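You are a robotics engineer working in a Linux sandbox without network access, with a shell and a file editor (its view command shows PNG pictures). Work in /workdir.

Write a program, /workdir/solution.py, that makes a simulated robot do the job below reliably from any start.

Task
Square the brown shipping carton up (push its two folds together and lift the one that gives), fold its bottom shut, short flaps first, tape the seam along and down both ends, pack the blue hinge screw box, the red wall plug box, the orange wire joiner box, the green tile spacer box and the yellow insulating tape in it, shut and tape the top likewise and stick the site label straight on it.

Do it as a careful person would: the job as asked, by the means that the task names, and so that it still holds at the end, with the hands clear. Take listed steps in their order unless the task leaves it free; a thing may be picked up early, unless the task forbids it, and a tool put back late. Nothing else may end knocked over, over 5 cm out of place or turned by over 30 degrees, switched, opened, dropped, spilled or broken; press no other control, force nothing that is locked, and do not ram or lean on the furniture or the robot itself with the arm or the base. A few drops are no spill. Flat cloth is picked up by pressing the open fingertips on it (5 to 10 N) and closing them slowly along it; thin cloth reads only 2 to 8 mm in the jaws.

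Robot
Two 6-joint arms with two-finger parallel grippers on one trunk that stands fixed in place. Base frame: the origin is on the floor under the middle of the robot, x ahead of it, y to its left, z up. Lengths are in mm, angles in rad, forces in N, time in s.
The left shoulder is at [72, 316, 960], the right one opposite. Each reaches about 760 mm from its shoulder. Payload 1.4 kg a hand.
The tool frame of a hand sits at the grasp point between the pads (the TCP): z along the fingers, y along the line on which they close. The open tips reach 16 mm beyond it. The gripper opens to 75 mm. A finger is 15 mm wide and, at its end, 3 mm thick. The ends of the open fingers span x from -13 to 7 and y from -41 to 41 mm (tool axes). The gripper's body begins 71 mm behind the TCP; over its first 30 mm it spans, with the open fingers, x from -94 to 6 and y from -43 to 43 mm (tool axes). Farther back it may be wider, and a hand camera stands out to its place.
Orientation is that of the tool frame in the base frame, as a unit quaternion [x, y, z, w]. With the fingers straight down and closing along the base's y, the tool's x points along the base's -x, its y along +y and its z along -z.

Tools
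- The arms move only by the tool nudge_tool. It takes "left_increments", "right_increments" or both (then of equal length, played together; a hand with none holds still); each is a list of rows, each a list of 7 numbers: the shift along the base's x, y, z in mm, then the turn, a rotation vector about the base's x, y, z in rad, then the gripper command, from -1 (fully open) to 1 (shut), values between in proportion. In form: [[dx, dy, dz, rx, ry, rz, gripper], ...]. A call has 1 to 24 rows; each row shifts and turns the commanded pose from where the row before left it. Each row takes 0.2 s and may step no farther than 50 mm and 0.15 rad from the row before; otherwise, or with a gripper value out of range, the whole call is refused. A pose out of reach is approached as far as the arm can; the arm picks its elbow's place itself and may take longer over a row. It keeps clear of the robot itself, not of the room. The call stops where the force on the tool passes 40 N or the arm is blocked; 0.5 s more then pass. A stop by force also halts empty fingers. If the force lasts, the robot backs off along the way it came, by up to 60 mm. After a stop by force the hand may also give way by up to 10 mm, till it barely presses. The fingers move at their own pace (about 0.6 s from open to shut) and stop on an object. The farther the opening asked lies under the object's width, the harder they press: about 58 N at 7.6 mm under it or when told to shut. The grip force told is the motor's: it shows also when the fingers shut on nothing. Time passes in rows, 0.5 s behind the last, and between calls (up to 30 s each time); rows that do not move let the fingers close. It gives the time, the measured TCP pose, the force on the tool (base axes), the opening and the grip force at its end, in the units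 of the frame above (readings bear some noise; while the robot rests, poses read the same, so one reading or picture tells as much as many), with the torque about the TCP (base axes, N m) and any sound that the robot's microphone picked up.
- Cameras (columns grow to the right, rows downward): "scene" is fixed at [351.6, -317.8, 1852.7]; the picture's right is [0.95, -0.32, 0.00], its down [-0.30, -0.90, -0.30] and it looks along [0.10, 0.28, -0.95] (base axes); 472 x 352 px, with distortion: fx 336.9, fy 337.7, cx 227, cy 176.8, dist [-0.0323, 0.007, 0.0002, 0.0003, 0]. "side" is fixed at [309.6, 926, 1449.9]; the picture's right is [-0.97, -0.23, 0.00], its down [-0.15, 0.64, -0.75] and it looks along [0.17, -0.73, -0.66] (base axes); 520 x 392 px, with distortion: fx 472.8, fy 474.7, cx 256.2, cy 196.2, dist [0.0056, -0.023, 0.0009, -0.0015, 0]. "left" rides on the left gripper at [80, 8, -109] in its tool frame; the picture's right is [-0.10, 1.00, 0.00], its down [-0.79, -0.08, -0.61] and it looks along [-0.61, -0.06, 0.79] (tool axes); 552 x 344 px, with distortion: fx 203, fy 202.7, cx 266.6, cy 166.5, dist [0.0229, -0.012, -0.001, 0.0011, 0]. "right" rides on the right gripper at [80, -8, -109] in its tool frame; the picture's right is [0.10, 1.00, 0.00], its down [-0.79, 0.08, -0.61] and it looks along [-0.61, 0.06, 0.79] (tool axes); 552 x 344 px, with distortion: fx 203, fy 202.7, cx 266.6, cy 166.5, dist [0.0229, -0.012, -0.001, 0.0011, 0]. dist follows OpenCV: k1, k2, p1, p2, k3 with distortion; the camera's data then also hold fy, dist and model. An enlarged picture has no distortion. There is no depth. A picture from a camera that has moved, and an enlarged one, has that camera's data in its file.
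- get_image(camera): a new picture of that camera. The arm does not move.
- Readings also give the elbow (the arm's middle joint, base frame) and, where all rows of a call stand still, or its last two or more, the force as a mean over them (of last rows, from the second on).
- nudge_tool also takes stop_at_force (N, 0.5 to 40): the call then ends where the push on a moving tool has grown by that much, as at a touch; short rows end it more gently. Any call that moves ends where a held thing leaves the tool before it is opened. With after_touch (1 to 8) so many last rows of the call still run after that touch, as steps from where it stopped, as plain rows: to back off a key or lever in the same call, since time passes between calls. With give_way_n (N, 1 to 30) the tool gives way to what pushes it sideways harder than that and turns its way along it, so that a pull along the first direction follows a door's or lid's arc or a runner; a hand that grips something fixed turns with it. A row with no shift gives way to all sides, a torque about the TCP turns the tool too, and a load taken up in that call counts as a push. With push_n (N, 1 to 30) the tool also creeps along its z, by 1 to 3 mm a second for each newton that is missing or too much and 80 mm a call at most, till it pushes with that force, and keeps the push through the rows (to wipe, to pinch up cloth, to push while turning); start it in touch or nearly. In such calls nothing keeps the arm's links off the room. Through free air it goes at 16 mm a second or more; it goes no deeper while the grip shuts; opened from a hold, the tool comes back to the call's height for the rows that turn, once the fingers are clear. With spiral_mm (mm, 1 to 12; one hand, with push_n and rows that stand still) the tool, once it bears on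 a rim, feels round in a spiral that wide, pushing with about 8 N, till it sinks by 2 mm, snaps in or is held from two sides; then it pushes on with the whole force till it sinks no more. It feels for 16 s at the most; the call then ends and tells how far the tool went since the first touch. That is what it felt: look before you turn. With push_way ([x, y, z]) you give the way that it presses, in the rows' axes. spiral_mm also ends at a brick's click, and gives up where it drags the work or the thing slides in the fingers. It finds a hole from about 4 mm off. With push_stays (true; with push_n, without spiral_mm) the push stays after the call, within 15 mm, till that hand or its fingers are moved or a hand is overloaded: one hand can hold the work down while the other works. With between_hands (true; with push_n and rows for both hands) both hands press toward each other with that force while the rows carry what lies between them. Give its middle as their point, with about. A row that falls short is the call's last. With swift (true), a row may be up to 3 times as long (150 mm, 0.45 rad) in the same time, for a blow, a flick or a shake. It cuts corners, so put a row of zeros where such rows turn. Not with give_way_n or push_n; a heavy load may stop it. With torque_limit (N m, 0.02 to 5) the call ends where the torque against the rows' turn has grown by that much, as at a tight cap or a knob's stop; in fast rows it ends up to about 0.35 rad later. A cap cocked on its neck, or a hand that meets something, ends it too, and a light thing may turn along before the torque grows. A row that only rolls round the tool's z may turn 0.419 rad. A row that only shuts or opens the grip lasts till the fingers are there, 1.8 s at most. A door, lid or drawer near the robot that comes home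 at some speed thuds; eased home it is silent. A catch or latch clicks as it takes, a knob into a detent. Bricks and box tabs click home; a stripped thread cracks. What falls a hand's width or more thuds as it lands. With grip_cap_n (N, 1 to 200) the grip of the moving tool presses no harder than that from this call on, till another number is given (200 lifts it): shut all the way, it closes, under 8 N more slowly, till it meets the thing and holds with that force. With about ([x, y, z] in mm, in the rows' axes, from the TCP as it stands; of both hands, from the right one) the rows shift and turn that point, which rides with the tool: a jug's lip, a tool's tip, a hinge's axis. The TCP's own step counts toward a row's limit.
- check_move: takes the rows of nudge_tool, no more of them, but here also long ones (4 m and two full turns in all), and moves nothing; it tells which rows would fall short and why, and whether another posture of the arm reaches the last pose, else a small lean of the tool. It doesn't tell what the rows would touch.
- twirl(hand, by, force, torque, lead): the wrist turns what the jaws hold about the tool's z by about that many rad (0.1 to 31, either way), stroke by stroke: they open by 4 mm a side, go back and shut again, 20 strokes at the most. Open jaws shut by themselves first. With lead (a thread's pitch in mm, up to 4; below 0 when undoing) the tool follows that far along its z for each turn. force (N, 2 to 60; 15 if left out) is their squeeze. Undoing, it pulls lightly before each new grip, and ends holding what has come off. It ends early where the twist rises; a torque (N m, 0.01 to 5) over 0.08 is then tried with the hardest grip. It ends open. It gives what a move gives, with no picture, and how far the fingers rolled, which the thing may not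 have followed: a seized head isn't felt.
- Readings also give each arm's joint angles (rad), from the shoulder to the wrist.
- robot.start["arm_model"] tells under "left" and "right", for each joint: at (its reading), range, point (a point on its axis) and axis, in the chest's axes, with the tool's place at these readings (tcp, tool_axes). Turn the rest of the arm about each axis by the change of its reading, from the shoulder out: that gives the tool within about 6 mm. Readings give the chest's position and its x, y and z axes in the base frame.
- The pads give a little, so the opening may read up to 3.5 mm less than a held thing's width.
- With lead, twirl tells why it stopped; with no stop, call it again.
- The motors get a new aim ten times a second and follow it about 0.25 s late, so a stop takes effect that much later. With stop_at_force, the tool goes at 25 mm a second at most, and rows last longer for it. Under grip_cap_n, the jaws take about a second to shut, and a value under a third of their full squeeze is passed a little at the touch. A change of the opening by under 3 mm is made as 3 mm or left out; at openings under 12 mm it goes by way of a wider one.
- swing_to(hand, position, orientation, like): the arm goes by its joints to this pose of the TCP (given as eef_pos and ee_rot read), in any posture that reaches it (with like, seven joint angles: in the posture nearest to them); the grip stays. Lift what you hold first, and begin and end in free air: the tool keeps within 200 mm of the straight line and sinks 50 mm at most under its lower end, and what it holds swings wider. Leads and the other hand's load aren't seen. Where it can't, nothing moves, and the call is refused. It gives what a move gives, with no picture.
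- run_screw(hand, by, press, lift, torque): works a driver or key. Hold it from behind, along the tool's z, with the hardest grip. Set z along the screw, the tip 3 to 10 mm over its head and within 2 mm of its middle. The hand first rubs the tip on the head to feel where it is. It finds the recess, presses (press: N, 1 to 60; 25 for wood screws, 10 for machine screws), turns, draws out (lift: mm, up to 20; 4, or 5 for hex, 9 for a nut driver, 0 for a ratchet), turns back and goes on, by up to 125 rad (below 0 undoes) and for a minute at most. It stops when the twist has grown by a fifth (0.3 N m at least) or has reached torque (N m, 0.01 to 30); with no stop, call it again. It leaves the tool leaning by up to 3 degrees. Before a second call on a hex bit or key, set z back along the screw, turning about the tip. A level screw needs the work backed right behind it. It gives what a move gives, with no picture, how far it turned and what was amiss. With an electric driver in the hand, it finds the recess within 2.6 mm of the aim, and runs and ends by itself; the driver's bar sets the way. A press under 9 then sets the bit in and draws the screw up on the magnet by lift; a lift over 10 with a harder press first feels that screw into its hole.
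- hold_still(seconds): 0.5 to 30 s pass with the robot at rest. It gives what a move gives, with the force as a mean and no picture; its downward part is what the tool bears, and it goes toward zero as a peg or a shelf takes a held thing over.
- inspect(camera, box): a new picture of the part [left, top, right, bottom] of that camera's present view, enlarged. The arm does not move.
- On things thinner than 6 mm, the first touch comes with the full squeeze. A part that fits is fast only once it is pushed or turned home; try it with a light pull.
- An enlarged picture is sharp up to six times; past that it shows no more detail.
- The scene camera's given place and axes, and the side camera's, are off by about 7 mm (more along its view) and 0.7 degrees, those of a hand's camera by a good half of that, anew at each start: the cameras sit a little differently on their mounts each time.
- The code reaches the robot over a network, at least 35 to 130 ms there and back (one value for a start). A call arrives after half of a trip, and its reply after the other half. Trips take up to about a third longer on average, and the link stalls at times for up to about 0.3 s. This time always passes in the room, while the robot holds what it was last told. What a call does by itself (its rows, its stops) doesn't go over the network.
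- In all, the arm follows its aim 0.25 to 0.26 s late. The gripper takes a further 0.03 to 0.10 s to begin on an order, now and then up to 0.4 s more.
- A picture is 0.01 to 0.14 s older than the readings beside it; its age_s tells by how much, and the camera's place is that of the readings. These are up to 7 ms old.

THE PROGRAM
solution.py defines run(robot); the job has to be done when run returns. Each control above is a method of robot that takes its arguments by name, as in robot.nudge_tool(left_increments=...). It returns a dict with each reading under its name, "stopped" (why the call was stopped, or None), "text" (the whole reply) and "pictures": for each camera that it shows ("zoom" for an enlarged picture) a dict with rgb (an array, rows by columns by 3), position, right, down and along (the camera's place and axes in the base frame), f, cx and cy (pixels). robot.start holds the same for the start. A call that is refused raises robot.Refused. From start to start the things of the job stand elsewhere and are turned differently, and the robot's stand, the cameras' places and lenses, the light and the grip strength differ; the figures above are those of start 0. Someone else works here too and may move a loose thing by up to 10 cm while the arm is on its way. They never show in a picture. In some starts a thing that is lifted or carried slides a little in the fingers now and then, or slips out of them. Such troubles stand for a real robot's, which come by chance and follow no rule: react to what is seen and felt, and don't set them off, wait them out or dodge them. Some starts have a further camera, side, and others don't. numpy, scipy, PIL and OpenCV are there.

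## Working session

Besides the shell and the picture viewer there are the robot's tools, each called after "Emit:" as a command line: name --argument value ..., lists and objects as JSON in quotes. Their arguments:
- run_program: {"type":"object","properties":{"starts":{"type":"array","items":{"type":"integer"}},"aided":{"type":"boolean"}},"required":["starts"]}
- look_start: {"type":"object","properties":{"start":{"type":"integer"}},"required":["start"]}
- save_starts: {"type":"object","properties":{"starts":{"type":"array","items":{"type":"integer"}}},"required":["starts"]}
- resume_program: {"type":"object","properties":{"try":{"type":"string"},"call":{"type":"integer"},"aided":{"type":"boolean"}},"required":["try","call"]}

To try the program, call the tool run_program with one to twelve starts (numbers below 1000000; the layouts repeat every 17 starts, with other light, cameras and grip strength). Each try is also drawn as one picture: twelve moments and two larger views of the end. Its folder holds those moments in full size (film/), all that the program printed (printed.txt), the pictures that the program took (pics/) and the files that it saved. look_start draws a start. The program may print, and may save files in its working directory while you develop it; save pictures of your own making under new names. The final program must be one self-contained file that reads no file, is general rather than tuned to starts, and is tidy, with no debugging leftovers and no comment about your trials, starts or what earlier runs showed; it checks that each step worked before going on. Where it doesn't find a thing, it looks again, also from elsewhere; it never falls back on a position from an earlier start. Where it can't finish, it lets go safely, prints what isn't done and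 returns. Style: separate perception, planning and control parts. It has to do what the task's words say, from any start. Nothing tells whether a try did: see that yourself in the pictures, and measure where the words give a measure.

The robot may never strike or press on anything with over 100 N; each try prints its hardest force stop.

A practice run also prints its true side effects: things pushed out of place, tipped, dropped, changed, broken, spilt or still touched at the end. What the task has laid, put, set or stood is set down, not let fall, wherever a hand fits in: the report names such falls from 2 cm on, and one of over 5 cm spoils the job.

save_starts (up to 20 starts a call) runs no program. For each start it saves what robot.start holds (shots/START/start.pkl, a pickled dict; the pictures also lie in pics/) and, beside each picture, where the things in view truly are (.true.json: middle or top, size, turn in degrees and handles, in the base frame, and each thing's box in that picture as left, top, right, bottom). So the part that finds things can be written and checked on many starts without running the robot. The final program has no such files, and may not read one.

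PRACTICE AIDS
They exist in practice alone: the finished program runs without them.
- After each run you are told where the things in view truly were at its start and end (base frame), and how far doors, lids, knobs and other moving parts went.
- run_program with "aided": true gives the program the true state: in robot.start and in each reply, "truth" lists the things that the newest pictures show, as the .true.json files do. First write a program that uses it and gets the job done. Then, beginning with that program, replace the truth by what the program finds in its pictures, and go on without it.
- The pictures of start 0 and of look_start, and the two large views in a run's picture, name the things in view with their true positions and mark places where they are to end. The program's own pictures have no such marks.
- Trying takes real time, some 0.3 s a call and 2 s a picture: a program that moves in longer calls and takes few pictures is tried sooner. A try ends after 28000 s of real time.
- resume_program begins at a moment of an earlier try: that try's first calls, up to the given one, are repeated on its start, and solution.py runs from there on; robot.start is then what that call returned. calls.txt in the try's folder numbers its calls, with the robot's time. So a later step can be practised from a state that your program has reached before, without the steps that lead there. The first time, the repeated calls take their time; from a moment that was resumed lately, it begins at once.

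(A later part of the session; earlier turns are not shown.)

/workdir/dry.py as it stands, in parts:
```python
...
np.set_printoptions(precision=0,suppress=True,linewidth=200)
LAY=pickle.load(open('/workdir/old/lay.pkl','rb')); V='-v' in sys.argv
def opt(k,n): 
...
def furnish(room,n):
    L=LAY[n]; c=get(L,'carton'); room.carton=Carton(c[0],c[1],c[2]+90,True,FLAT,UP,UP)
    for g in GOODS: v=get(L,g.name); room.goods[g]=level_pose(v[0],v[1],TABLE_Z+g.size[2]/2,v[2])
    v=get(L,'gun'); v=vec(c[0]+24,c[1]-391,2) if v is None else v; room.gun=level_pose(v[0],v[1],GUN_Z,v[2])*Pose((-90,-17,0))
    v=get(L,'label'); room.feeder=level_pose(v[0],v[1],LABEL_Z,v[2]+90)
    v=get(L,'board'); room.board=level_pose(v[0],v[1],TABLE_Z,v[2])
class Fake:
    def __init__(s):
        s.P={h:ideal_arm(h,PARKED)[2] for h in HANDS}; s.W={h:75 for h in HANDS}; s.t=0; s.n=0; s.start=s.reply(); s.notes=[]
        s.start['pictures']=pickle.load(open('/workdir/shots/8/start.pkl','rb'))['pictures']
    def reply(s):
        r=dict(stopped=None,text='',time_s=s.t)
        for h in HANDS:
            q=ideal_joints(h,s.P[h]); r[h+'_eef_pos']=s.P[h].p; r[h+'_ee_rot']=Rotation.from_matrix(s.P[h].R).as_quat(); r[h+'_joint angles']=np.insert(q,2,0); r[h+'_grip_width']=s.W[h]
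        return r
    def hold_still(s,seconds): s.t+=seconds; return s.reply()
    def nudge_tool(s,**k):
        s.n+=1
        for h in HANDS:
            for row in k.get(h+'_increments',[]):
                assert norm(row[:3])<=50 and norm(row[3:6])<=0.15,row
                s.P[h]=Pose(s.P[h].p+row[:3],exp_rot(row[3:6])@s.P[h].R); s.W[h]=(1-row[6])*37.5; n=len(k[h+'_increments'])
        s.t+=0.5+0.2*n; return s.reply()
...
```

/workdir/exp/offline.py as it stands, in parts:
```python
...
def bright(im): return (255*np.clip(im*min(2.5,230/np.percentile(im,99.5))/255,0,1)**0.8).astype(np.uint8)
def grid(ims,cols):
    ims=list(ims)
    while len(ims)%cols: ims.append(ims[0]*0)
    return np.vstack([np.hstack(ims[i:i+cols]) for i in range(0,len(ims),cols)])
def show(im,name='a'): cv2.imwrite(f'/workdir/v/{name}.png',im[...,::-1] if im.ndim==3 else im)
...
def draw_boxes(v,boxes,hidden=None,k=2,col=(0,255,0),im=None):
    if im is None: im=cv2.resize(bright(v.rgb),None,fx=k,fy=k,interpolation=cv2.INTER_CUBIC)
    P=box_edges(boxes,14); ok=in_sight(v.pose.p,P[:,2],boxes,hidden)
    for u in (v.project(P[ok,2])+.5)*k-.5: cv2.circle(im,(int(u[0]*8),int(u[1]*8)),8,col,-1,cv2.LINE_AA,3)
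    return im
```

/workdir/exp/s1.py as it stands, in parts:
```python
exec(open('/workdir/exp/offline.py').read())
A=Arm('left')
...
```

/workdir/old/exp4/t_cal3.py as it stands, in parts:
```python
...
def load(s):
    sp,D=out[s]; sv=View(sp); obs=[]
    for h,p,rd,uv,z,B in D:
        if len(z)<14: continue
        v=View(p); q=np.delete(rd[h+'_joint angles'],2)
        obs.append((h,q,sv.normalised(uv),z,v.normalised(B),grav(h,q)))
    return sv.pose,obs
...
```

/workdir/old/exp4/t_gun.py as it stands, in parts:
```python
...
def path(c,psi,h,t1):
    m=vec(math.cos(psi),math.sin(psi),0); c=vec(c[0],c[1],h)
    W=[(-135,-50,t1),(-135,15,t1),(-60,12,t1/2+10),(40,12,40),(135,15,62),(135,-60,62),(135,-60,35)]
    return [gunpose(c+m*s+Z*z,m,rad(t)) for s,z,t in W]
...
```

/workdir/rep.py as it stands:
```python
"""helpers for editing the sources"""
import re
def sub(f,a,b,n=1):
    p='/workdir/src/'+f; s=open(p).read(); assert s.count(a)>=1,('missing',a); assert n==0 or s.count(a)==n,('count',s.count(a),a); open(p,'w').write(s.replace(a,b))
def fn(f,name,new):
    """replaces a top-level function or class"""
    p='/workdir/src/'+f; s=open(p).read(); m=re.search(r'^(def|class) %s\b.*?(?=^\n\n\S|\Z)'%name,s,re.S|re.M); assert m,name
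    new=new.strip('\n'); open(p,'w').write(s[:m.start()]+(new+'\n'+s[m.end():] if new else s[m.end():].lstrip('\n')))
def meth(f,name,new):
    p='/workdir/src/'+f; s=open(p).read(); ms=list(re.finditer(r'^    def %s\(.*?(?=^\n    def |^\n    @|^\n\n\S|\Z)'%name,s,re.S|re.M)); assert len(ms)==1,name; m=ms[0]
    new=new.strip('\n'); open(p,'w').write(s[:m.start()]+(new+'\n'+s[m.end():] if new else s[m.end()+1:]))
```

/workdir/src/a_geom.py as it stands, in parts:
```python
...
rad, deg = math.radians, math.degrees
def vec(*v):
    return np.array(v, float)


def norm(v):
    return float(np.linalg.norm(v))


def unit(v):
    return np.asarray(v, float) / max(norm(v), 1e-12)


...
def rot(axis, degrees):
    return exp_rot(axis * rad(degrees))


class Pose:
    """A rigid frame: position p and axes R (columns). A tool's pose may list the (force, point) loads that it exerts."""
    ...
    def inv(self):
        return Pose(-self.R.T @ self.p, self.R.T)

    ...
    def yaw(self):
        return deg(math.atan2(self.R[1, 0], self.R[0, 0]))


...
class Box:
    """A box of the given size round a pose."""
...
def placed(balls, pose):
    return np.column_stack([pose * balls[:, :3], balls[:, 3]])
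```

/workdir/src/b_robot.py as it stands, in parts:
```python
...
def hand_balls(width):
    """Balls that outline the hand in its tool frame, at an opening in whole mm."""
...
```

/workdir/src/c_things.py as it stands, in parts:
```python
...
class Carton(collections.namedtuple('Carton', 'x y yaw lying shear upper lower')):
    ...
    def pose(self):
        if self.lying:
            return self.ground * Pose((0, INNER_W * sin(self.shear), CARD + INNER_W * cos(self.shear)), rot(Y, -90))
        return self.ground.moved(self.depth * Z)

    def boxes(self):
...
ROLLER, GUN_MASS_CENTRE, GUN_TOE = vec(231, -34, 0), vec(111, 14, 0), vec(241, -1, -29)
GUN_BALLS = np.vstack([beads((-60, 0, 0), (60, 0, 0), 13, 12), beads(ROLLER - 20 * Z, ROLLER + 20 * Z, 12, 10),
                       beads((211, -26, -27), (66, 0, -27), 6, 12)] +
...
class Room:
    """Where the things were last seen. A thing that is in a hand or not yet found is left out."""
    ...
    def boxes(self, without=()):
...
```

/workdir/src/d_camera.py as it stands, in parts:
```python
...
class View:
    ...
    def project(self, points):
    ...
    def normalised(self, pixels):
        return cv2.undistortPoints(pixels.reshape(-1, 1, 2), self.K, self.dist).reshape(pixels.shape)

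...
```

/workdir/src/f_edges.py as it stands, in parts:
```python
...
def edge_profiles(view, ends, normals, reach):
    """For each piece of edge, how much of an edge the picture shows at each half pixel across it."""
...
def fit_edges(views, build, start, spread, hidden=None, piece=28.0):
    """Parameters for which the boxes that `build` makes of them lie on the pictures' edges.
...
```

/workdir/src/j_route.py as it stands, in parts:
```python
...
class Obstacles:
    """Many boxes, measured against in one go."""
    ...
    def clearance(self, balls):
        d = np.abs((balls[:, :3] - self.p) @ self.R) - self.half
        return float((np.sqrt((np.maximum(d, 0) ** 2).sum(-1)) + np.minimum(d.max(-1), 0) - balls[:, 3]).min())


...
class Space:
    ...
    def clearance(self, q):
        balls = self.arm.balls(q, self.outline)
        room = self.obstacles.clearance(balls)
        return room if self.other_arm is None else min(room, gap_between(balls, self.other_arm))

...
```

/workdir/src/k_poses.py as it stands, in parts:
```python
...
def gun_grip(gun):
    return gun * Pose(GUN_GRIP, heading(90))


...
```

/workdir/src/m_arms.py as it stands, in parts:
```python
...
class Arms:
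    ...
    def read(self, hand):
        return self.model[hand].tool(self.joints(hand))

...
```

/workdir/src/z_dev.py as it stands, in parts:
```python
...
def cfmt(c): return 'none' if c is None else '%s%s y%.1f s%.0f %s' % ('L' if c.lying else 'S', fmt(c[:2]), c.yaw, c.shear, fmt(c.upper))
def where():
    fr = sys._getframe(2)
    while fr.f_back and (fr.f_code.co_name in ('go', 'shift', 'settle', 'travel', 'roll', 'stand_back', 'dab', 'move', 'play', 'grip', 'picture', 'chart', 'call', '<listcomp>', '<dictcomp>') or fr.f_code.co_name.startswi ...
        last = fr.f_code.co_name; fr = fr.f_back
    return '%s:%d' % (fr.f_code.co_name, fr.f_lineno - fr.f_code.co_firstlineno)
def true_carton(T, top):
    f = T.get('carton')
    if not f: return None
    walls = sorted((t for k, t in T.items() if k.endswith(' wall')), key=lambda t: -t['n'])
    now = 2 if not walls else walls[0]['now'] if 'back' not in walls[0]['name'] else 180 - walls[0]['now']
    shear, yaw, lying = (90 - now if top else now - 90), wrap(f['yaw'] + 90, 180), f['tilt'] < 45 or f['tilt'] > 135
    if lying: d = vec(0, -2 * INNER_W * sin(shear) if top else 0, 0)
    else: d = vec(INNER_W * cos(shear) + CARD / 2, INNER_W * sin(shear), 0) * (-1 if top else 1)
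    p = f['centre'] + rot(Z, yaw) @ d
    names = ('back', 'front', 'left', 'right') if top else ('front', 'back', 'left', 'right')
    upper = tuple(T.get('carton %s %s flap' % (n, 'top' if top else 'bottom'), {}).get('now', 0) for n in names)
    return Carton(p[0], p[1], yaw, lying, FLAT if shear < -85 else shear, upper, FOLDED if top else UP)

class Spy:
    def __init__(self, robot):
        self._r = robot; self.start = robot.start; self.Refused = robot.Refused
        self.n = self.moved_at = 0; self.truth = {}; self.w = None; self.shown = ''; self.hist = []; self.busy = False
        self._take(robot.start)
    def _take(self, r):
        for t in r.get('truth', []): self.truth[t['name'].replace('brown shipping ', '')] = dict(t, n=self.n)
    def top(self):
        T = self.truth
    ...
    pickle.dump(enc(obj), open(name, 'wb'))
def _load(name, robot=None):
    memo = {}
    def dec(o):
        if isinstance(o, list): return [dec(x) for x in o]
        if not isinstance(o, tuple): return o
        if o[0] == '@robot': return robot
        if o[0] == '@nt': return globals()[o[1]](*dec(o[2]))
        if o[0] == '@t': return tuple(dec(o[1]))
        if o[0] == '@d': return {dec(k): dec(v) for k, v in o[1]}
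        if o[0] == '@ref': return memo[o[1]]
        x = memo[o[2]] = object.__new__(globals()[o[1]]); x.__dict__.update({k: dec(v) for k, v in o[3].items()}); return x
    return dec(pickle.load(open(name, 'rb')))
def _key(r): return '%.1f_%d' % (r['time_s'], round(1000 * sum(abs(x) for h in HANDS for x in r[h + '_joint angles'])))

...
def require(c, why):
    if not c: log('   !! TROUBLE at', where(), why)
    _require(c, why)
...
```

View /workdir/v/a.png

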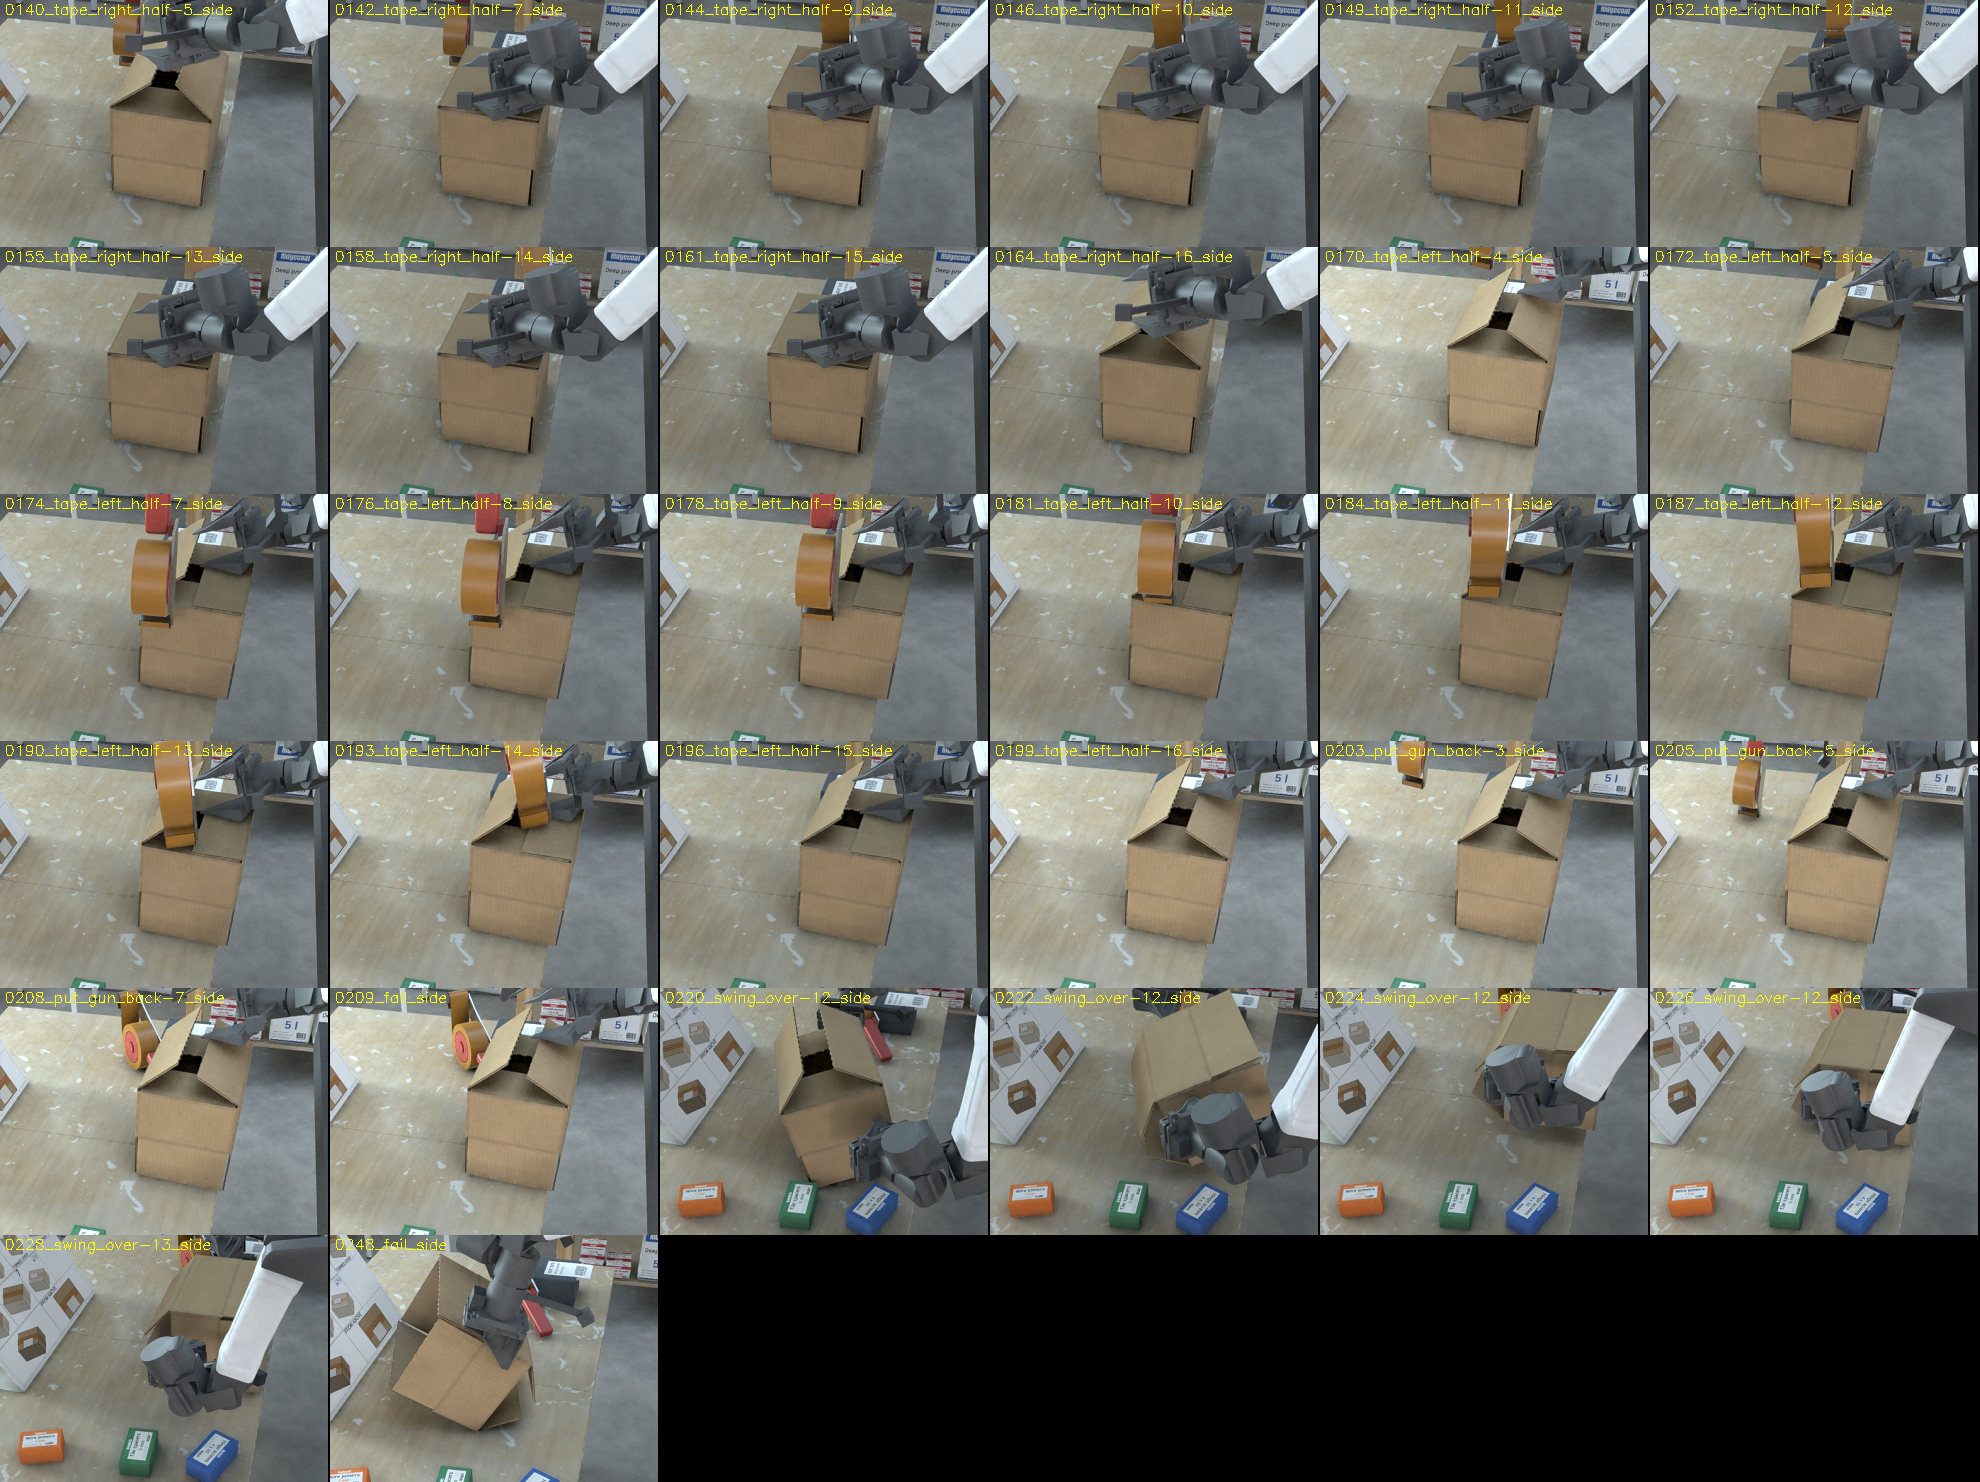

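```bash
cd /workdir; cat >> exp/offline.py <<'E'
_src=open('/workdir/src/z_dev.py').read()
exec(_src[_src.index('def _load'):_src.index('def _key')]); exec(_src[_src.index('def fmt'):_src.index('def where')]); exec(_src[_src.index('def true_carton'):_src.index('class Spy')])
def pics(run,pat=''): return [dict(_load(f),file=f) for f in sorted(glob.glob('/workdir/runs/%s*/p[0-9]*.pkl'%run)) if re.search(pat,os.path.basename(f))]
E
cat > /tmp/a.py <<'E'
exec(open('/workdir/exp/offline.py').read())
P=pics('063','right.pkl'); print([os.path.basename(p['file']) for p in P])
show(grid([bright(P[i]['view'].rgb) for i in (0,1,2,3,6,9,11,13,15)],3))
LAY=pickle.load(open('/workdir/old/lay.pkl','rb'))
s=open('/workdir/dry.py').read(); exec(s[s.index('def get'):s.index('class Fake')])
for n in range(17):
    r=Room(); furnish(r,n); O=Obstacles(r.boxes(without=('gun','carton')))
    print(n,r.gun.p,r.gun.yaw.__round__(),r.feeder.p,round(r.feeder.yaw),[round(O.clearance(placed(hand_balls(w),gun_grip(r.gun)))) for w in (44,36,32)])
E
python3 /tmp/a.py
```

```text
['p0126_take_gun_right.pkl', 'p0136_after_step_right.pkl', 'p0147_tape_right_half_right.pkl', 'p0150_tape_right_half_right.pkl', 'p0153_tape_right_half_right.pkl', 'p0156_tape_right_half_right.pkl', 'p0159_tape_right_half_right.pkl', 'p0162_tape_right_half_right.pkl', 'p0166_after_step_right.pkl', 'p0179_tape_left_half_right.pkl', 'p0182_tape_left_half_right.pkl', 'p0185_tape_left_half_right.pkl', 'p0188_tape_left_half_right.pkl', 'p0191_tape_left_half_right.pkl', 'p0194_tape_left_half_right.pkl', 'p0197_tape_left_half_right.pkl', 'p0201_after_step_right.pkl']
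0 [ 454.6 -311.1  769. ] 2 [ 440. -415.  815.] 0 [0, 4, 5]
1 [ 404.6 -361.1  769. ] 2 [ 390. -465.  815.] 0 [0, 4, 5]
2 [ 336.6 -364.9  769. ] -7 [ 363. -529.  815.] 6 [50, 53, 55]
3 [ 444.3 -417.4  769. ] 10 [ 512. -556.  815.] -39 [42, 45, 47]
4 [ 473.5 -248.8  769. ] -2 [ 427. -442.  815.] 18 [63, 67, 69]
5 [ 304.6 -411.1  769. ] 2 [ 290. -515.  815.] 0 [0, 4, 5]
6 [ 315.6 -368.1  769. ] 2 [ 334. -505.  815.] -23 [25, 29, 31]
7 [ 404.9 -368.1  769. ] -5 [ 349. -523.  815.] -14 [53, 57, 59]
8 [ 404.6 -411.1  769. ] 2 [ 390. -515.  815.] 0 [0, 4, 5]
9 [ 443.4 -325.7  769. ] -9 [ 450. -507.  815.] 12 [56, 60, 62]
10 [ 300. -412.  769.] 0 [ 373. -533.  815.] -25 [21, 22, 23]
11 [ 354.6 -411.1  769. ] 2 [ 340. -515.  815.] 0 [0, 4, 5]
12 [ 311.6 -290.1  769. ] 2 [ 490. -396.  815.] 9 [78, 79, 79]
13 [ 304.6 -411.1  769. ] 2 [ 290. -515.  815.] 0 [0, 4, 5]
14 [ 327.6 -426.1  769. ] 2 [ 353. -528.  815.] -30 [11, 13, 14]
15 [ 433. -373.  769.] 0 [ 403. -553.  815.] -19 [67, 71, 73]
16 [ 454.6 -361.1  769. ] 2 [ 440. -465.  815.] 0 [0, 4, 5]
```

View /workdir/v/a.png

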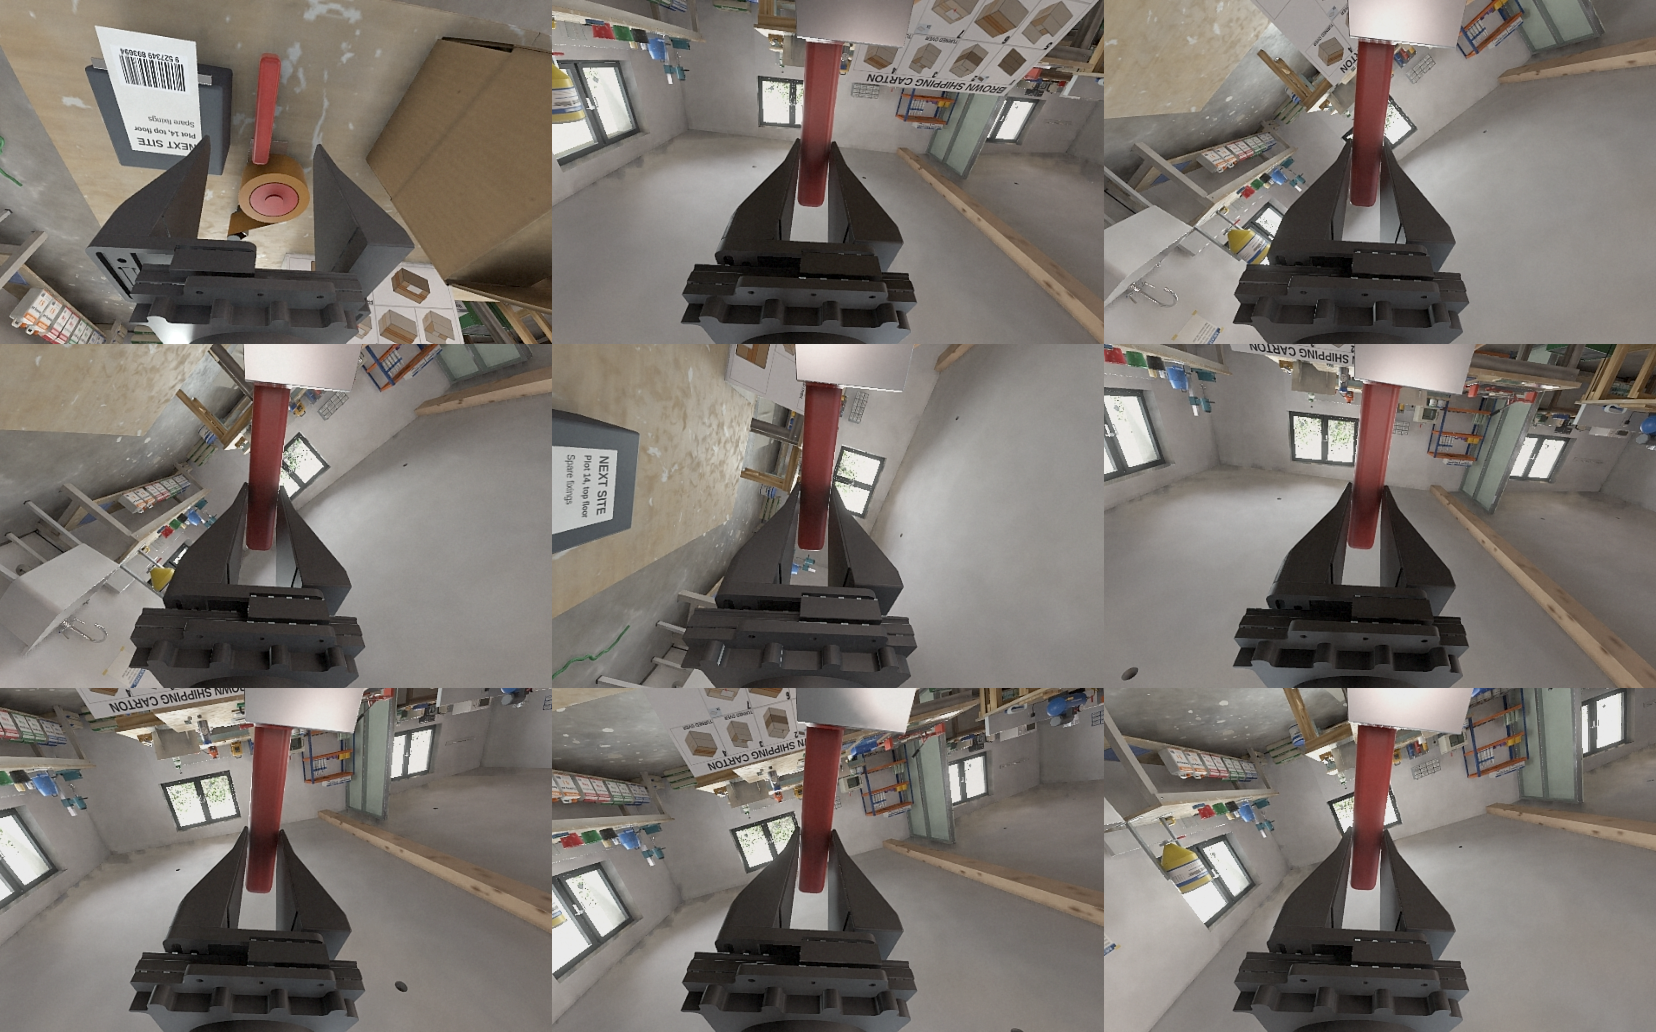

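```bash
cd /workdir; cat > /tmp/a.py <<'E'
exec(open('/workdir/exp/offline.py').read())
P=pics('063','right.pkl')
def redness(view):
    r,g,b=np.moveaxis(view.rgb.astype(np.float32)+6,-1,0)
    return (r-np.maximum(g,b)-np.abs(g-b))/r
ims=[]
for i in (1,4,9,15):
    p=P[i]; v=p['view']; R=redness(v)
    ims.append(cv2.resize(bright(v.rgb)[:230,200:380],None,fx=2.5,fy=2.5,interpolation=cv2.INTER_CUBIC)); ims.append(cv2.resize(np.dstack([(np.clip(R,0,.6)*425).astype(np.uint8)]*3)[:230,200:380],None,fx=2.5,fy=2.5))
show(grid(ims,4))
p=P[1]; T=p['tools']['right']; t=p['truth']['red tape gun']; v=p['view']
h=T.inv()*vec(*t['handles'][0]); c=T.inv()*vec(*t['centre']); print(h,c,(T.inv()*v.pose).p, v.K)
E
python3 /tmp/a.py
```

```text
[ 6.9 -0.9 29.6] [97.7 15.7 50.3] [  77.6   -6.3 -108.5] [[203.    0.  266.6]
 [  0.  202.7 166.5]
 [  0.    0.    1. ]]
```

View /workdir/v/a.png

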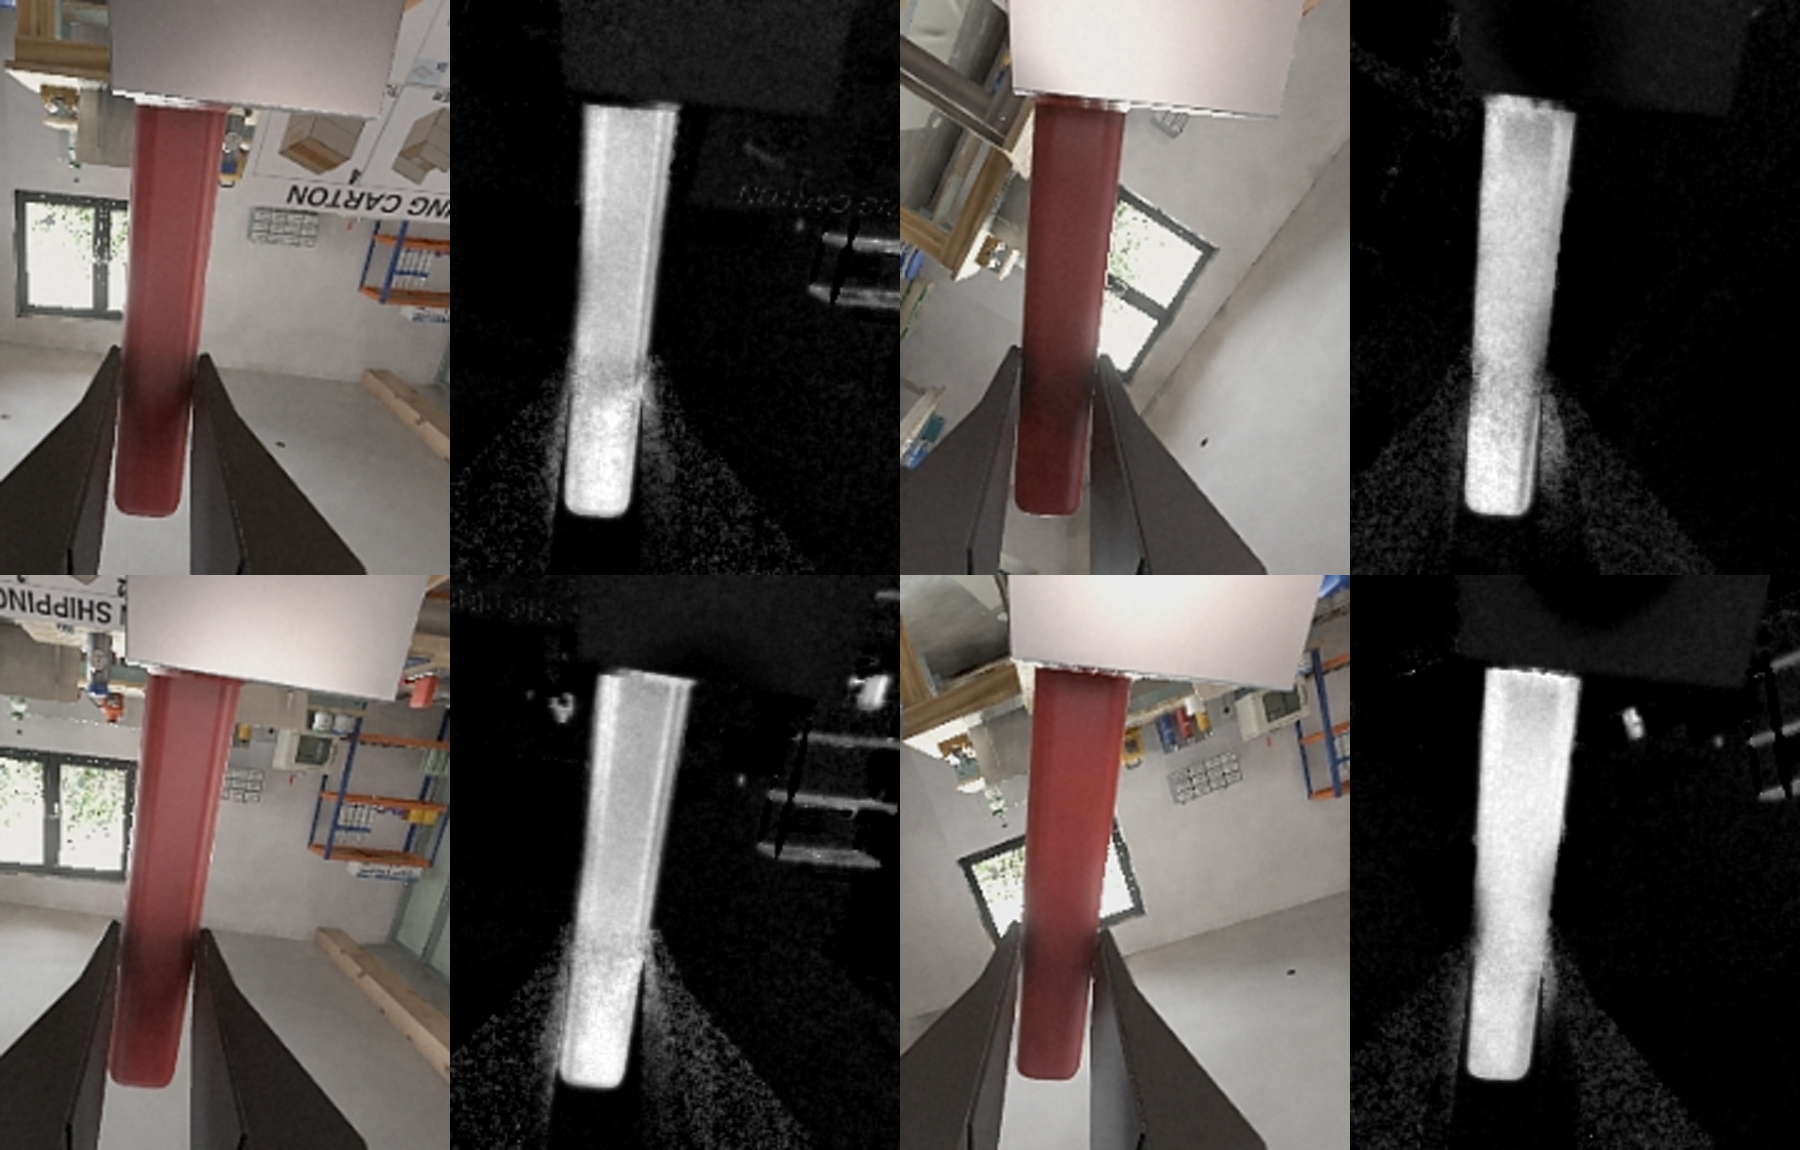

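```bash
cd /workdir; cat > /tmp/a.py <<'E'
exec(open('/workdir/exp/offline.py').read())
P=pics('063','right.pkl')[1:]
def red_view(view):
    r,g,b=np.moveaxis(view.rgb.astype(np.float32)+6,-1,0)
    out=copy.copy(view); out.rgb=np.dstack([40+200*np.clip((r-np.maximum(g,b)-np.abs(g-b))/r,0.1,0.3)]*3); return out
def true_held(p):
    T=p['tools']['right']; t=p['truth']['red tape gun']; h=T.inv()*vec(*t['handles'][0]); c=T.inv()*vec(*t['centre']); d=c-h
    pitch=deg(math.atan2(d[2],d[0])); yaw=deg(math.asin(d[1]/norm(d))-math.atan2(17.7,93.6))
    return h,pitch,yaw
p=P[0]; h,pitch,yaw=true_held(p); G=p['tools']['right']*Pose(h,rot(Y,-pitch)@rot(Z,yaw)); v=p['view']
def back(px,z):
    d=v.pose.R@np.append(v.normalised(np.array([px],float))[0],1); o=G.inv()*v.pose.p; d=G.R.T@d; return o+d*(z-o[2])/d[2]
for z in (-29,-26): print([back((200+a/2.5-.3,b/2.5-.3),z) for a,b in ((111,93),(377,120),(124,0),(403,0))])
for z in (-12,-9): print([back((200+a/2.5-.3,b/2.5-.3),z) for a,b in ((113,510),(181,512),(147,517),(135,103),(226,110))])
for p in P: print(true_held(p))
E
python3 /tmp/a.py
```

```text
[array([ 52.8, -14.4, -29. ]), array([ 53. ,  40.7, -29. ]), array([ 67.9, -12.5, -29. ]), array([ 72.8,  40.4, -29. ])]
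[array([ 53.2, -14.6, -26. ]), array([ 53.4,  41.9, -26. ]), array([ 68.6, -12.7, -26. ]), array([ 73.7,  41.5, -26. ])]
[array([-61. , -10.1, -12. ]), array([-60.2,  12.2, -12. ]), array([-63. ,   1.2, -12. ]), array([ 53.4, -10.1, -12. ]), array([ 54. ,  11.2, -12. ])]
[array([-63.1, -10.2,  -9. ]), array([-62.4,  12.6,  -9. ]), array([-65.2,   1.3,  -9. ]), array([ 53.8, -10.2,  -9. ]), array([54.3, 11.5, -9. ])]
(array([ 6.9, -0.9, 29.6]), 12.900528375878809, -0.6095195209155477)
(array([ 3.9,  1. , 28.2]), 12.991459971682586, -0.02511666631986126)
(array([ 3.7,  0.2, 29.9]), 13.00421440550613, -1.3839223573978872)
(array([ 4. , -0.4, 30.1]), 12.962127989885905, -0.5924777991250816)
(array([ 3.2, -1.2, 30. ]), 13.183676986850765, -0.4859708428005526)
(array([ 3. , -0.5, 28.6]), 13.956430742561427, 0.049968242821687034)
(array([ 4.5, -2.5, 29.6]), 11.994906475334739, -0.6176034518648957)
(array([ 5.6, -1.2, 30. ]), 11.467360013084342, -0.6579913027276756)
(array([ 5. ,  4.6, 25.6]), 11.75138949877509, 3.0054526647629176)
(array([ 5.6,  5.2, 26. ]), 12.655296616659781, 2.434152237979068)
(array([ 8.2,  2. , 27.8]), 12.702600269047714, -1.0165122543716252)
(array([ 9.4,  1. , 28.9]), 12.1876458347443, -1.0785481416768408)
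(array([ 7.2,  2.8, 27.2]), 12.705624321422727, -0.654963358751698)
(array([ 8.1,  2.8, 26.8]), 9.149657408683193, 0.302080979548937)
(array([ 8.4, -1.4, 29. ]), 7.506408335335438, -0.20367685903464158)
(array([ 9.9, -1.3, 29.2]), 8.138107937345517, -0.2128444524024843)
```

```bash
cd /workdir; python3 - <<'E'
from rep import *
sub('c_things.py','''GUN_BALLS =''','''GUN_PLATE = Box(Pose((68.5, 12, -29)), (40, 53, 0))  # the end of the steel plate that lies over the handle
GUN_BALLS =''')
s=open('/workdir/src/f_edges.py').read()
s+='''

def find_held_gun(view, tool):
    """The gun in the tool frame, by its red handle and its plate in the hand's own picture; None if it is not there."""
    red, green, blue = np.moveaxis(view.rgb.astype(np.float32) + 6, -1, 0)
    redness = copy.copy(view)
    redness.rgb = np.dstack([200 * np.clip(1 - (np.maximum(green, blue) + np.abs(green - blue)) / red, 0.2, 0.36)] * 3)

    def held(x):
        return Pose(x[:3], rot(Y, x[3]) @ rot(Z, x[4]))

    def handle(x):
        return [Box(tool * held(x) * Pose((-7.5, 0, -11)), (113, 21.5, 0))]

    rough, share = max((fit_edges([redness], handle, (along, 0, 18, -16, 0), (10, 1, 6, 6, 1.5), piece=7) for along in (5, 25, 45)), key=lambda f: f[1])
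    fine, _ = fit_edges([view, redness], lambda x: handle(x) + [Box(tool * held(x) * GUN_PLATE.pose, 2 * GUN_PLATE.half)], rough, (2, 1, 4, 3, 1), piece=7)
    return held(fine) if share > 0.7 else None
'''
open('/workdir/src/f_edges.py','w').write(s)
E
cat > /tmp/a.py <<'E'
exec(open('/workdir/exp/offline.py').read())
import time
P=pics(sys.argv[1],'(step|half|gun.*)_right.pkl')
def true_held(p):
    T=p['tools']['right']; t=p['truth']['red tape gun']; h=T.inv()*vec(*t['handles'][0]); c=T.inv()*vec(*t['centre']); d=c-h
    pitch=deg(math.atan2(d[2],d[0])); yaw=deg(math.asin(d[1]/norm(d))-math.atan2(17.7,93.6))
    return Pose(h,rot(Y,-pitch)@rot(Z,yaw))*Pose((4,0,0))
ims=[]
for p in P:
    t0=time.time(); H=find_held_gun(p['view'],p['tools']['right']); t=true_held(p)
    if H is None: print('none'); continue
    print(H.p,t.p,'roller',H*ROLLER,H*ROLLER-t*ROLLER,'%.1fs'%(time.time()-t0))
    G=p['tools']['right']*H
    ims.append(draw_boxes(p['view'],[Box(G*Pose((-7.5,0,-11)),(113,21.5,0)),Box(G*GUN_PLATE.pose,2*GUN_PLATE.half)])[:460,440:760])
show(grid(ims[:16:2],8))
E
python3 /tmp/a.py 063
```

```text
none
[ 4.   0.3 34.3] [10.8 -0.9 30.4] roller [228.  -35.5  89.3] [-7.5  1.8  7.3] 0.6s
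[11.6 -0.3 26.9] [ 7.8  1.  29.1] roller [237.4 -36.5  74.3] [ 4.5 -3.4 -6.7] 0.7s
[ 4.3 -0.  29.9] [ 7.6  0.1 30.8] roller [232.3 -38.5  62.1] [  0.5   0.9 -20.5] 0.8s
[ 4.3 -0.1 30.5] [ 7.9 -0.4 31. ] roller [232.3 -37.8  63.5] [ -0.4  -1.  -19.2] 0.8s
[ 6.2 -0.3 30.4] [ 7.1 -1.2 30.9] roller [232.7 -36.6  73.8] [ 1.   0.6 -9.7] 0.7s
[ 7.9 -0.3 29.2] [ 6.8 -0.5 29.6] roller [234.6 -37.3  71.3] [  3.5  -3.  -14. ] 0.6s
[-2.1  0.3 32.7] [ 8.4 -2.5 30.5] roller [227.8 -38.3  45.8] [ -6.3   0.7 -32.6] 0.7s
[10.9 -0.1 31.7] [ 9.6 -1.2 30.8] roller [233.  -34.5  94.8] [-2.5  3.4 18.1] 0.8s
[ 3.   0.9 36.2] [ 8.9  4.8 26.4] roller [228.8 -25.6  89.4] [-7.7 -8.5 15.7] 0.6s
[ 4.8  1.1 35.2] [ 9.5  5.4 26.9] roller [229.5 -24.3  93.4] [-6.7 -5.5 15.6] 0.5s
[ 0.3  0.7 36.3] [12.1  1.9 28.7] roller [227.3 -36.2  76.9] [-9.6  0.1 -2.5] 0.5s
[ 0.   0.4 32. ] [13.3  0.9 29.7] roller [229.7 -38.6  47.1] [ -8.8  -1.2 -31.2] 0.6s
[ 0.2  0.5 31. ] [11.1  2.8 28.1] roller [229.9 -39.1  44.8] [ -6.1  -5.3 -34.1] 0.5s
[-1.7  0.5 32.2] [12.   2.9 27.4] roller [228.6 -38.3  30.7] [-11.7  -8.4 -33.5] 0.7s
[ 2.8  0.3 30.6] [12.4 -1.4 29.5] roller [233.2 -37.5  36.4] [ -8.1  -1.2 -23.3] 0.7s
[13.5 -0.1 28.7] [13.8 -1.3 29.7] roller [240.7 -34.4  70.5] [-1.7  1.7  8.1] 1.2s
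```

```bash
cd /workdir; python3 - <<'E'
from rep import *
sub('c_things.py','''GUN_PLATE = Box(Pose((68.5, 12, -29)), (40, 53, 0))  # the end of the steel plate that lies over the handle
''','')
fn('f_edges.py','find_held_gun','''
# Edges of the gun that the hand's own camera sees: the handle's two ends and sides, then the sides of the steel plate over it.
GUN_EDGES = np.array([((-64, -6, -11), (-64, 6, -11)), ((48.5, -6, -29), (48.5, 6, -29))] +
                     [((x, y, -9), (x + 30, y, -9)) for x in (-55, 12) for y in (-11.3, 11.3)] +
                     [((50, -14.2, -29), (62, -12.8, -29)), ((50, 38.5, -29), (62, 38.5, -29))])


def find_held_gun(view, tool):
    """The gun in the tool frame, from the hand's own picture of its red handle."""
    red, green, blue = np.moveaxis(view.rgb.astype(np.float32) + 6, -1, 0)
    redness = copy.copy(view)
    redness.rgb = np.dstack([np.exp(9 * np.clip(1 - (np.maximum(green, blue) + np.abs(green - blue)) / red, 0.15, 0.45) + 3)] * 3)
    start, zoom = vec(25, 0, 20, -15, 0), view.K[0, 0] / 200

    def held(x):
        return Pose(x[:3], rot(Y, x[3]) @ rot(Z, x[4]))

    x, weights = start, vec(2, 2, 1, 1, 1, 1, 3, 3)
    for reaches in ((60, 60, 8, 8, 8, 8), (6,) * 6, (4,) * 6 + (6, 6), (3,) * 8):
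        lines = []
        for i, (ends, reach) in enumerate(zip(view.project(tool * held(x) * GUN_EDGES), reaches)):
            normal, reach = unit((ends[1] - ends[0])[::-1] * (1, -1)), round(reach * zoom)
            profile = edge_profiles(redness if i < 6 else view, ends[None], normal[None], reach)[0]
            require(i >= 6 or profile.max() > 0.5, 'the tape gun is not in the hand')
            lines.append((*normal, normal @ ends.mean(0) + np.argmax(profile) / 2 - reach))

        def misfit(x, lines=np.array(lines)):
            middles = view.project(tool * held(x) * GUN_EDGES[:len(lines)].mean(1))
            return np.append(weights[:len(lines)] * ((middles * lines[:, :2]).sum(1) - lines[:, 2]) / zoom, (x - start) / (30, 2, 10, 12, 3))

        x = least_squares(misfit, x, loss='soft_l1').x
    return held(x)
''')
E
sed -i 's/^    ims.append(draw_boxes.*/    im=cv2.resize(bright(p["view"].rgb),None,fx=2,fy=2); [cv2.line(im,*[tuple((2*e+.5).round().astype(int).tolist()) for e in E],(0,255,0),1) for E in p["view"].project(G*GUN_EDGES)]; ims.append(im[:460,440:760])/' /tmp/a.py; python3 /tmp/a.py 063
```

```text
Traceback (most recent call last):
  File "/tmp/a.py", line 10, in <module>
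    t0=time.time(); H=find_held_gun(p['view'],p['tools']['right']); t=true_held(p)
                      ~~~~~~~~~~~~~^^^^^^^^^^^^^^^^^^^^^^^^^^^^^^^
  File "/workdir/src/f_edges.py", line 144, in find_held_gun
    require(i >= 6 or profile.max() > 0.5, 'the tape gun is not in the hand')
    ~~~~~~~^^^^^^^^^^^^^^^^^^^^^^^^^^^^^^^^^^^^^^^^^^^^^^^^^^^^^^^^^^^^^^^^^^
  File "/workdir/src/a_geom.py", line 26, in require
    raise Trouble(complaint)
Trouble: the tape gun is not in the hand
```

```bash
cd /workdir; sed -i "s/(step|half|gun.\*)_right/(step|half|held.*)_right/" /tmp/a.py; cp /tmp/a.py exp/t_held.py; python3 /tmp/a.py 063
```

```text
[ 8.  -0.6 32.2] [10.8 -0.9 30.4] roller [227.3 -45.1  98.9] [-8.3 -7.7 17. ] 0.1s
[11.6 -0.6 24.9] [ 7.8  1.  29.1] roller [237.9 -40.2  66.7] [  5.1  -7.1 -14.3] 0.1s
[ 9.5 -0.9 31.4] [ 7.6  0.1 30.8] roller [227.8 -45.9 100.9] [-4.1 -6.4 18.4] 0.1s
[10.7 -1.  29.8] [ 7.9 -0.4 31. ] roller [231.4 -44.3  92.4] [-1.3 -7.5  9.6] 0.1s
[13.  -0.8 24.5] [ 7.1 -1.2 30.9] roller [239.2 -39.8  67.4] [  7.5  -2.6 -16.1] 0.1s
[12.6 -0.7 24.8] [ 6.8 -0.5 29.6] roller [238.  -41.3  70.6] [  6.9  -7.  -14.8] 0.1s
[10.8 -0.1 28.5] [ 8.4 -2.5 30.5] roller [234.8 -44.9  76.7] [ 0.8 -5.9 -1.7] 0.1s
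[ 5.3  0.7 40. ] [ 9.6 -1.2 30.8] roller [215.3 -28.6 137.7] [-20.3   9.3  61.1] 0.1s
[10.8  0.7 31.1] [ 8.9  4.8 26.4] roller [232.8 -31.4  95.9] [ -3.7 -14.3  22.1] 0.1s
[11.2 -0.7 29.9] [ 9.5  5.4 26.9] roller [234.  -30.   93.3] [ -2.2 -11.2  15.5] 0.1s
[12.6 -0.2 28. ] [12.1  1.9 28.7] roller [235.4 -42.6  83.3] [-1.4 -6.4  4. ] 0.1s
[14.2 -0.3 24.5] [13.3  0.9 29.7] roller [239.9 -42.1  67.2] [  1.4  -4.7 -11.1] 0.1s
[11.8 -0.2 29.8] [11.1  2.8 28.1] roller [231.9 -47.6  91.6] [ -4.1 -13.8  12.8] 0.1s
[13.9  0.1 27.2] [12.   2.9 27.4] roller [239.5 -43.4  68.6] [ -0.7 -13.4   4.4] 0.1s
[13.3 -0.2 28. ] [12.4 -1.4 29.5] roller [239.1 -43.9  68.3] [-2.2 -7.6  8.6] 0.2s
[ 6.3  2.  44.4] [13.8 -1.3 29.7] roller [214.3 -19.3 148.4] [-28.1  16.8  85.9] 0.1s
```

```bash
cd /workdir; python3 - <<'E'
from rep import *
sub('f_edges.py','''np.dstack([np.exp(9 * np.clip(1 - (np.maximum(green, blue) + np.abs(green - blue)) / red, 0.15, 0.45) + 3)] * 3)''','''np.dstack([500 * np.clip(1 - (np.maximum(green, blue) + np.abs(green - blue)) / red, 0.1, 0.7) + 300] * 3)''')
sub('f_edges.py','profile.max() > 0.5','profile.max() > 0.4')
E
sed -i 's/fx=2,fy=2)/fx=4,fy=4,interpolation=cv2.INTER_CUBIC)/; s/(2\*e+.5)/(4*e+1.5)/; s/im\[:460,440:760\]/im[:880,920:1480]/; s/ims\[:16:2\],8/[ims[i] for i in (0,1,7,15)],4/' /tmp/a.py; python3 /tmp/a.py 063
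```

```text
[10.9 -0.6 25.7] [10.8 -0.9 30.4] roller [236.4 -40.8  71.2] [  0.8  -3.5 -10.7] 0.1s
[11.6 -0.6 24.9] [ 7.8  1.  29.1] roller [237.9 -40.2  66.7] [  5.1  -7.2 -14.3] 0.1s
[ 9.4 -0.9 31.9] [ 7.6  0.1 30.8] roller [227.  -43.4 104.9] [-4.8 -4.  22.3] 0.1s
[13.4 -1.1 23.4] [ 7.9 -0.4 31. ] roller [239.2 -43.4  65.3] [  6.5  -6.6 -17.5] 0.1s
[13.  -0.7 24.4] [ 7.1 -1.2 30.9] roller [239.2 -40.2  66.8] [  7.5  -3.  -16.7] 0.1s
[12.4 -0.7 25.3] [ 6.8 -0.5 29.6] roller [237.4 -40.9  72.8] [  6.4  -6.6 -12.5] 0.1s
[12.6 -0.5 24.1] [ 8.4 -2.5 30.5] roller [239.5 -42.3  60.3] [  5.4  -3.3 -18.1] 0.1s
[ 9.  -1.  31.8] [ 9.6 -1.2 30.8] roller [230.6 -44.4  91.1] [-4.9 -6.5 14.5] 0.1s
[12.2  0.4 27.6] [ 8.9  4.8 26.4] roller [237.3 -34.7  79. ] [  0.8 -17.6   5.3] 0.1s
[13.   0.1 26.1] [ 9.5  5.4 26.9] roller [239.8 -23.5  76.3] [ 3.6 -4.8 -1.5] 0.1s
[12.5 -0.3 28.2] [12.1  1.9 28.7] roller [235.  -43.9  84.2] [-1.9 -7.7  4.8] 0.1s
[14.3 -0.3 24.2] [13.3  0.9 29.7] roller [240.2 -42.4  66. ] [  1.7  -4.9 -12.4] 0.1s
[11.8 -0.4 29.8] [11.1  2.8 28.1] roller [232.  -46.8  92. ] [ -4.  -13.   13.1] 0.1s
[13.7  0.  27. ] [12.   2.9 27.4] roller [239.2 -43.4  69.7] [ -1.1 -13.5   5.5] 0.1s
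[13.2 -0.3 28.3] [12.4 -1.4 29.5] roller [238.9 -43.5  69.6] [-2.4 -7.2  9.9] 0.1s
[11.  -1.  32.7] [13.8 -1.3 29.7] roller [233.5 -44.6  88.6] [-8.9 -8.5 26.2] 0.1s
```

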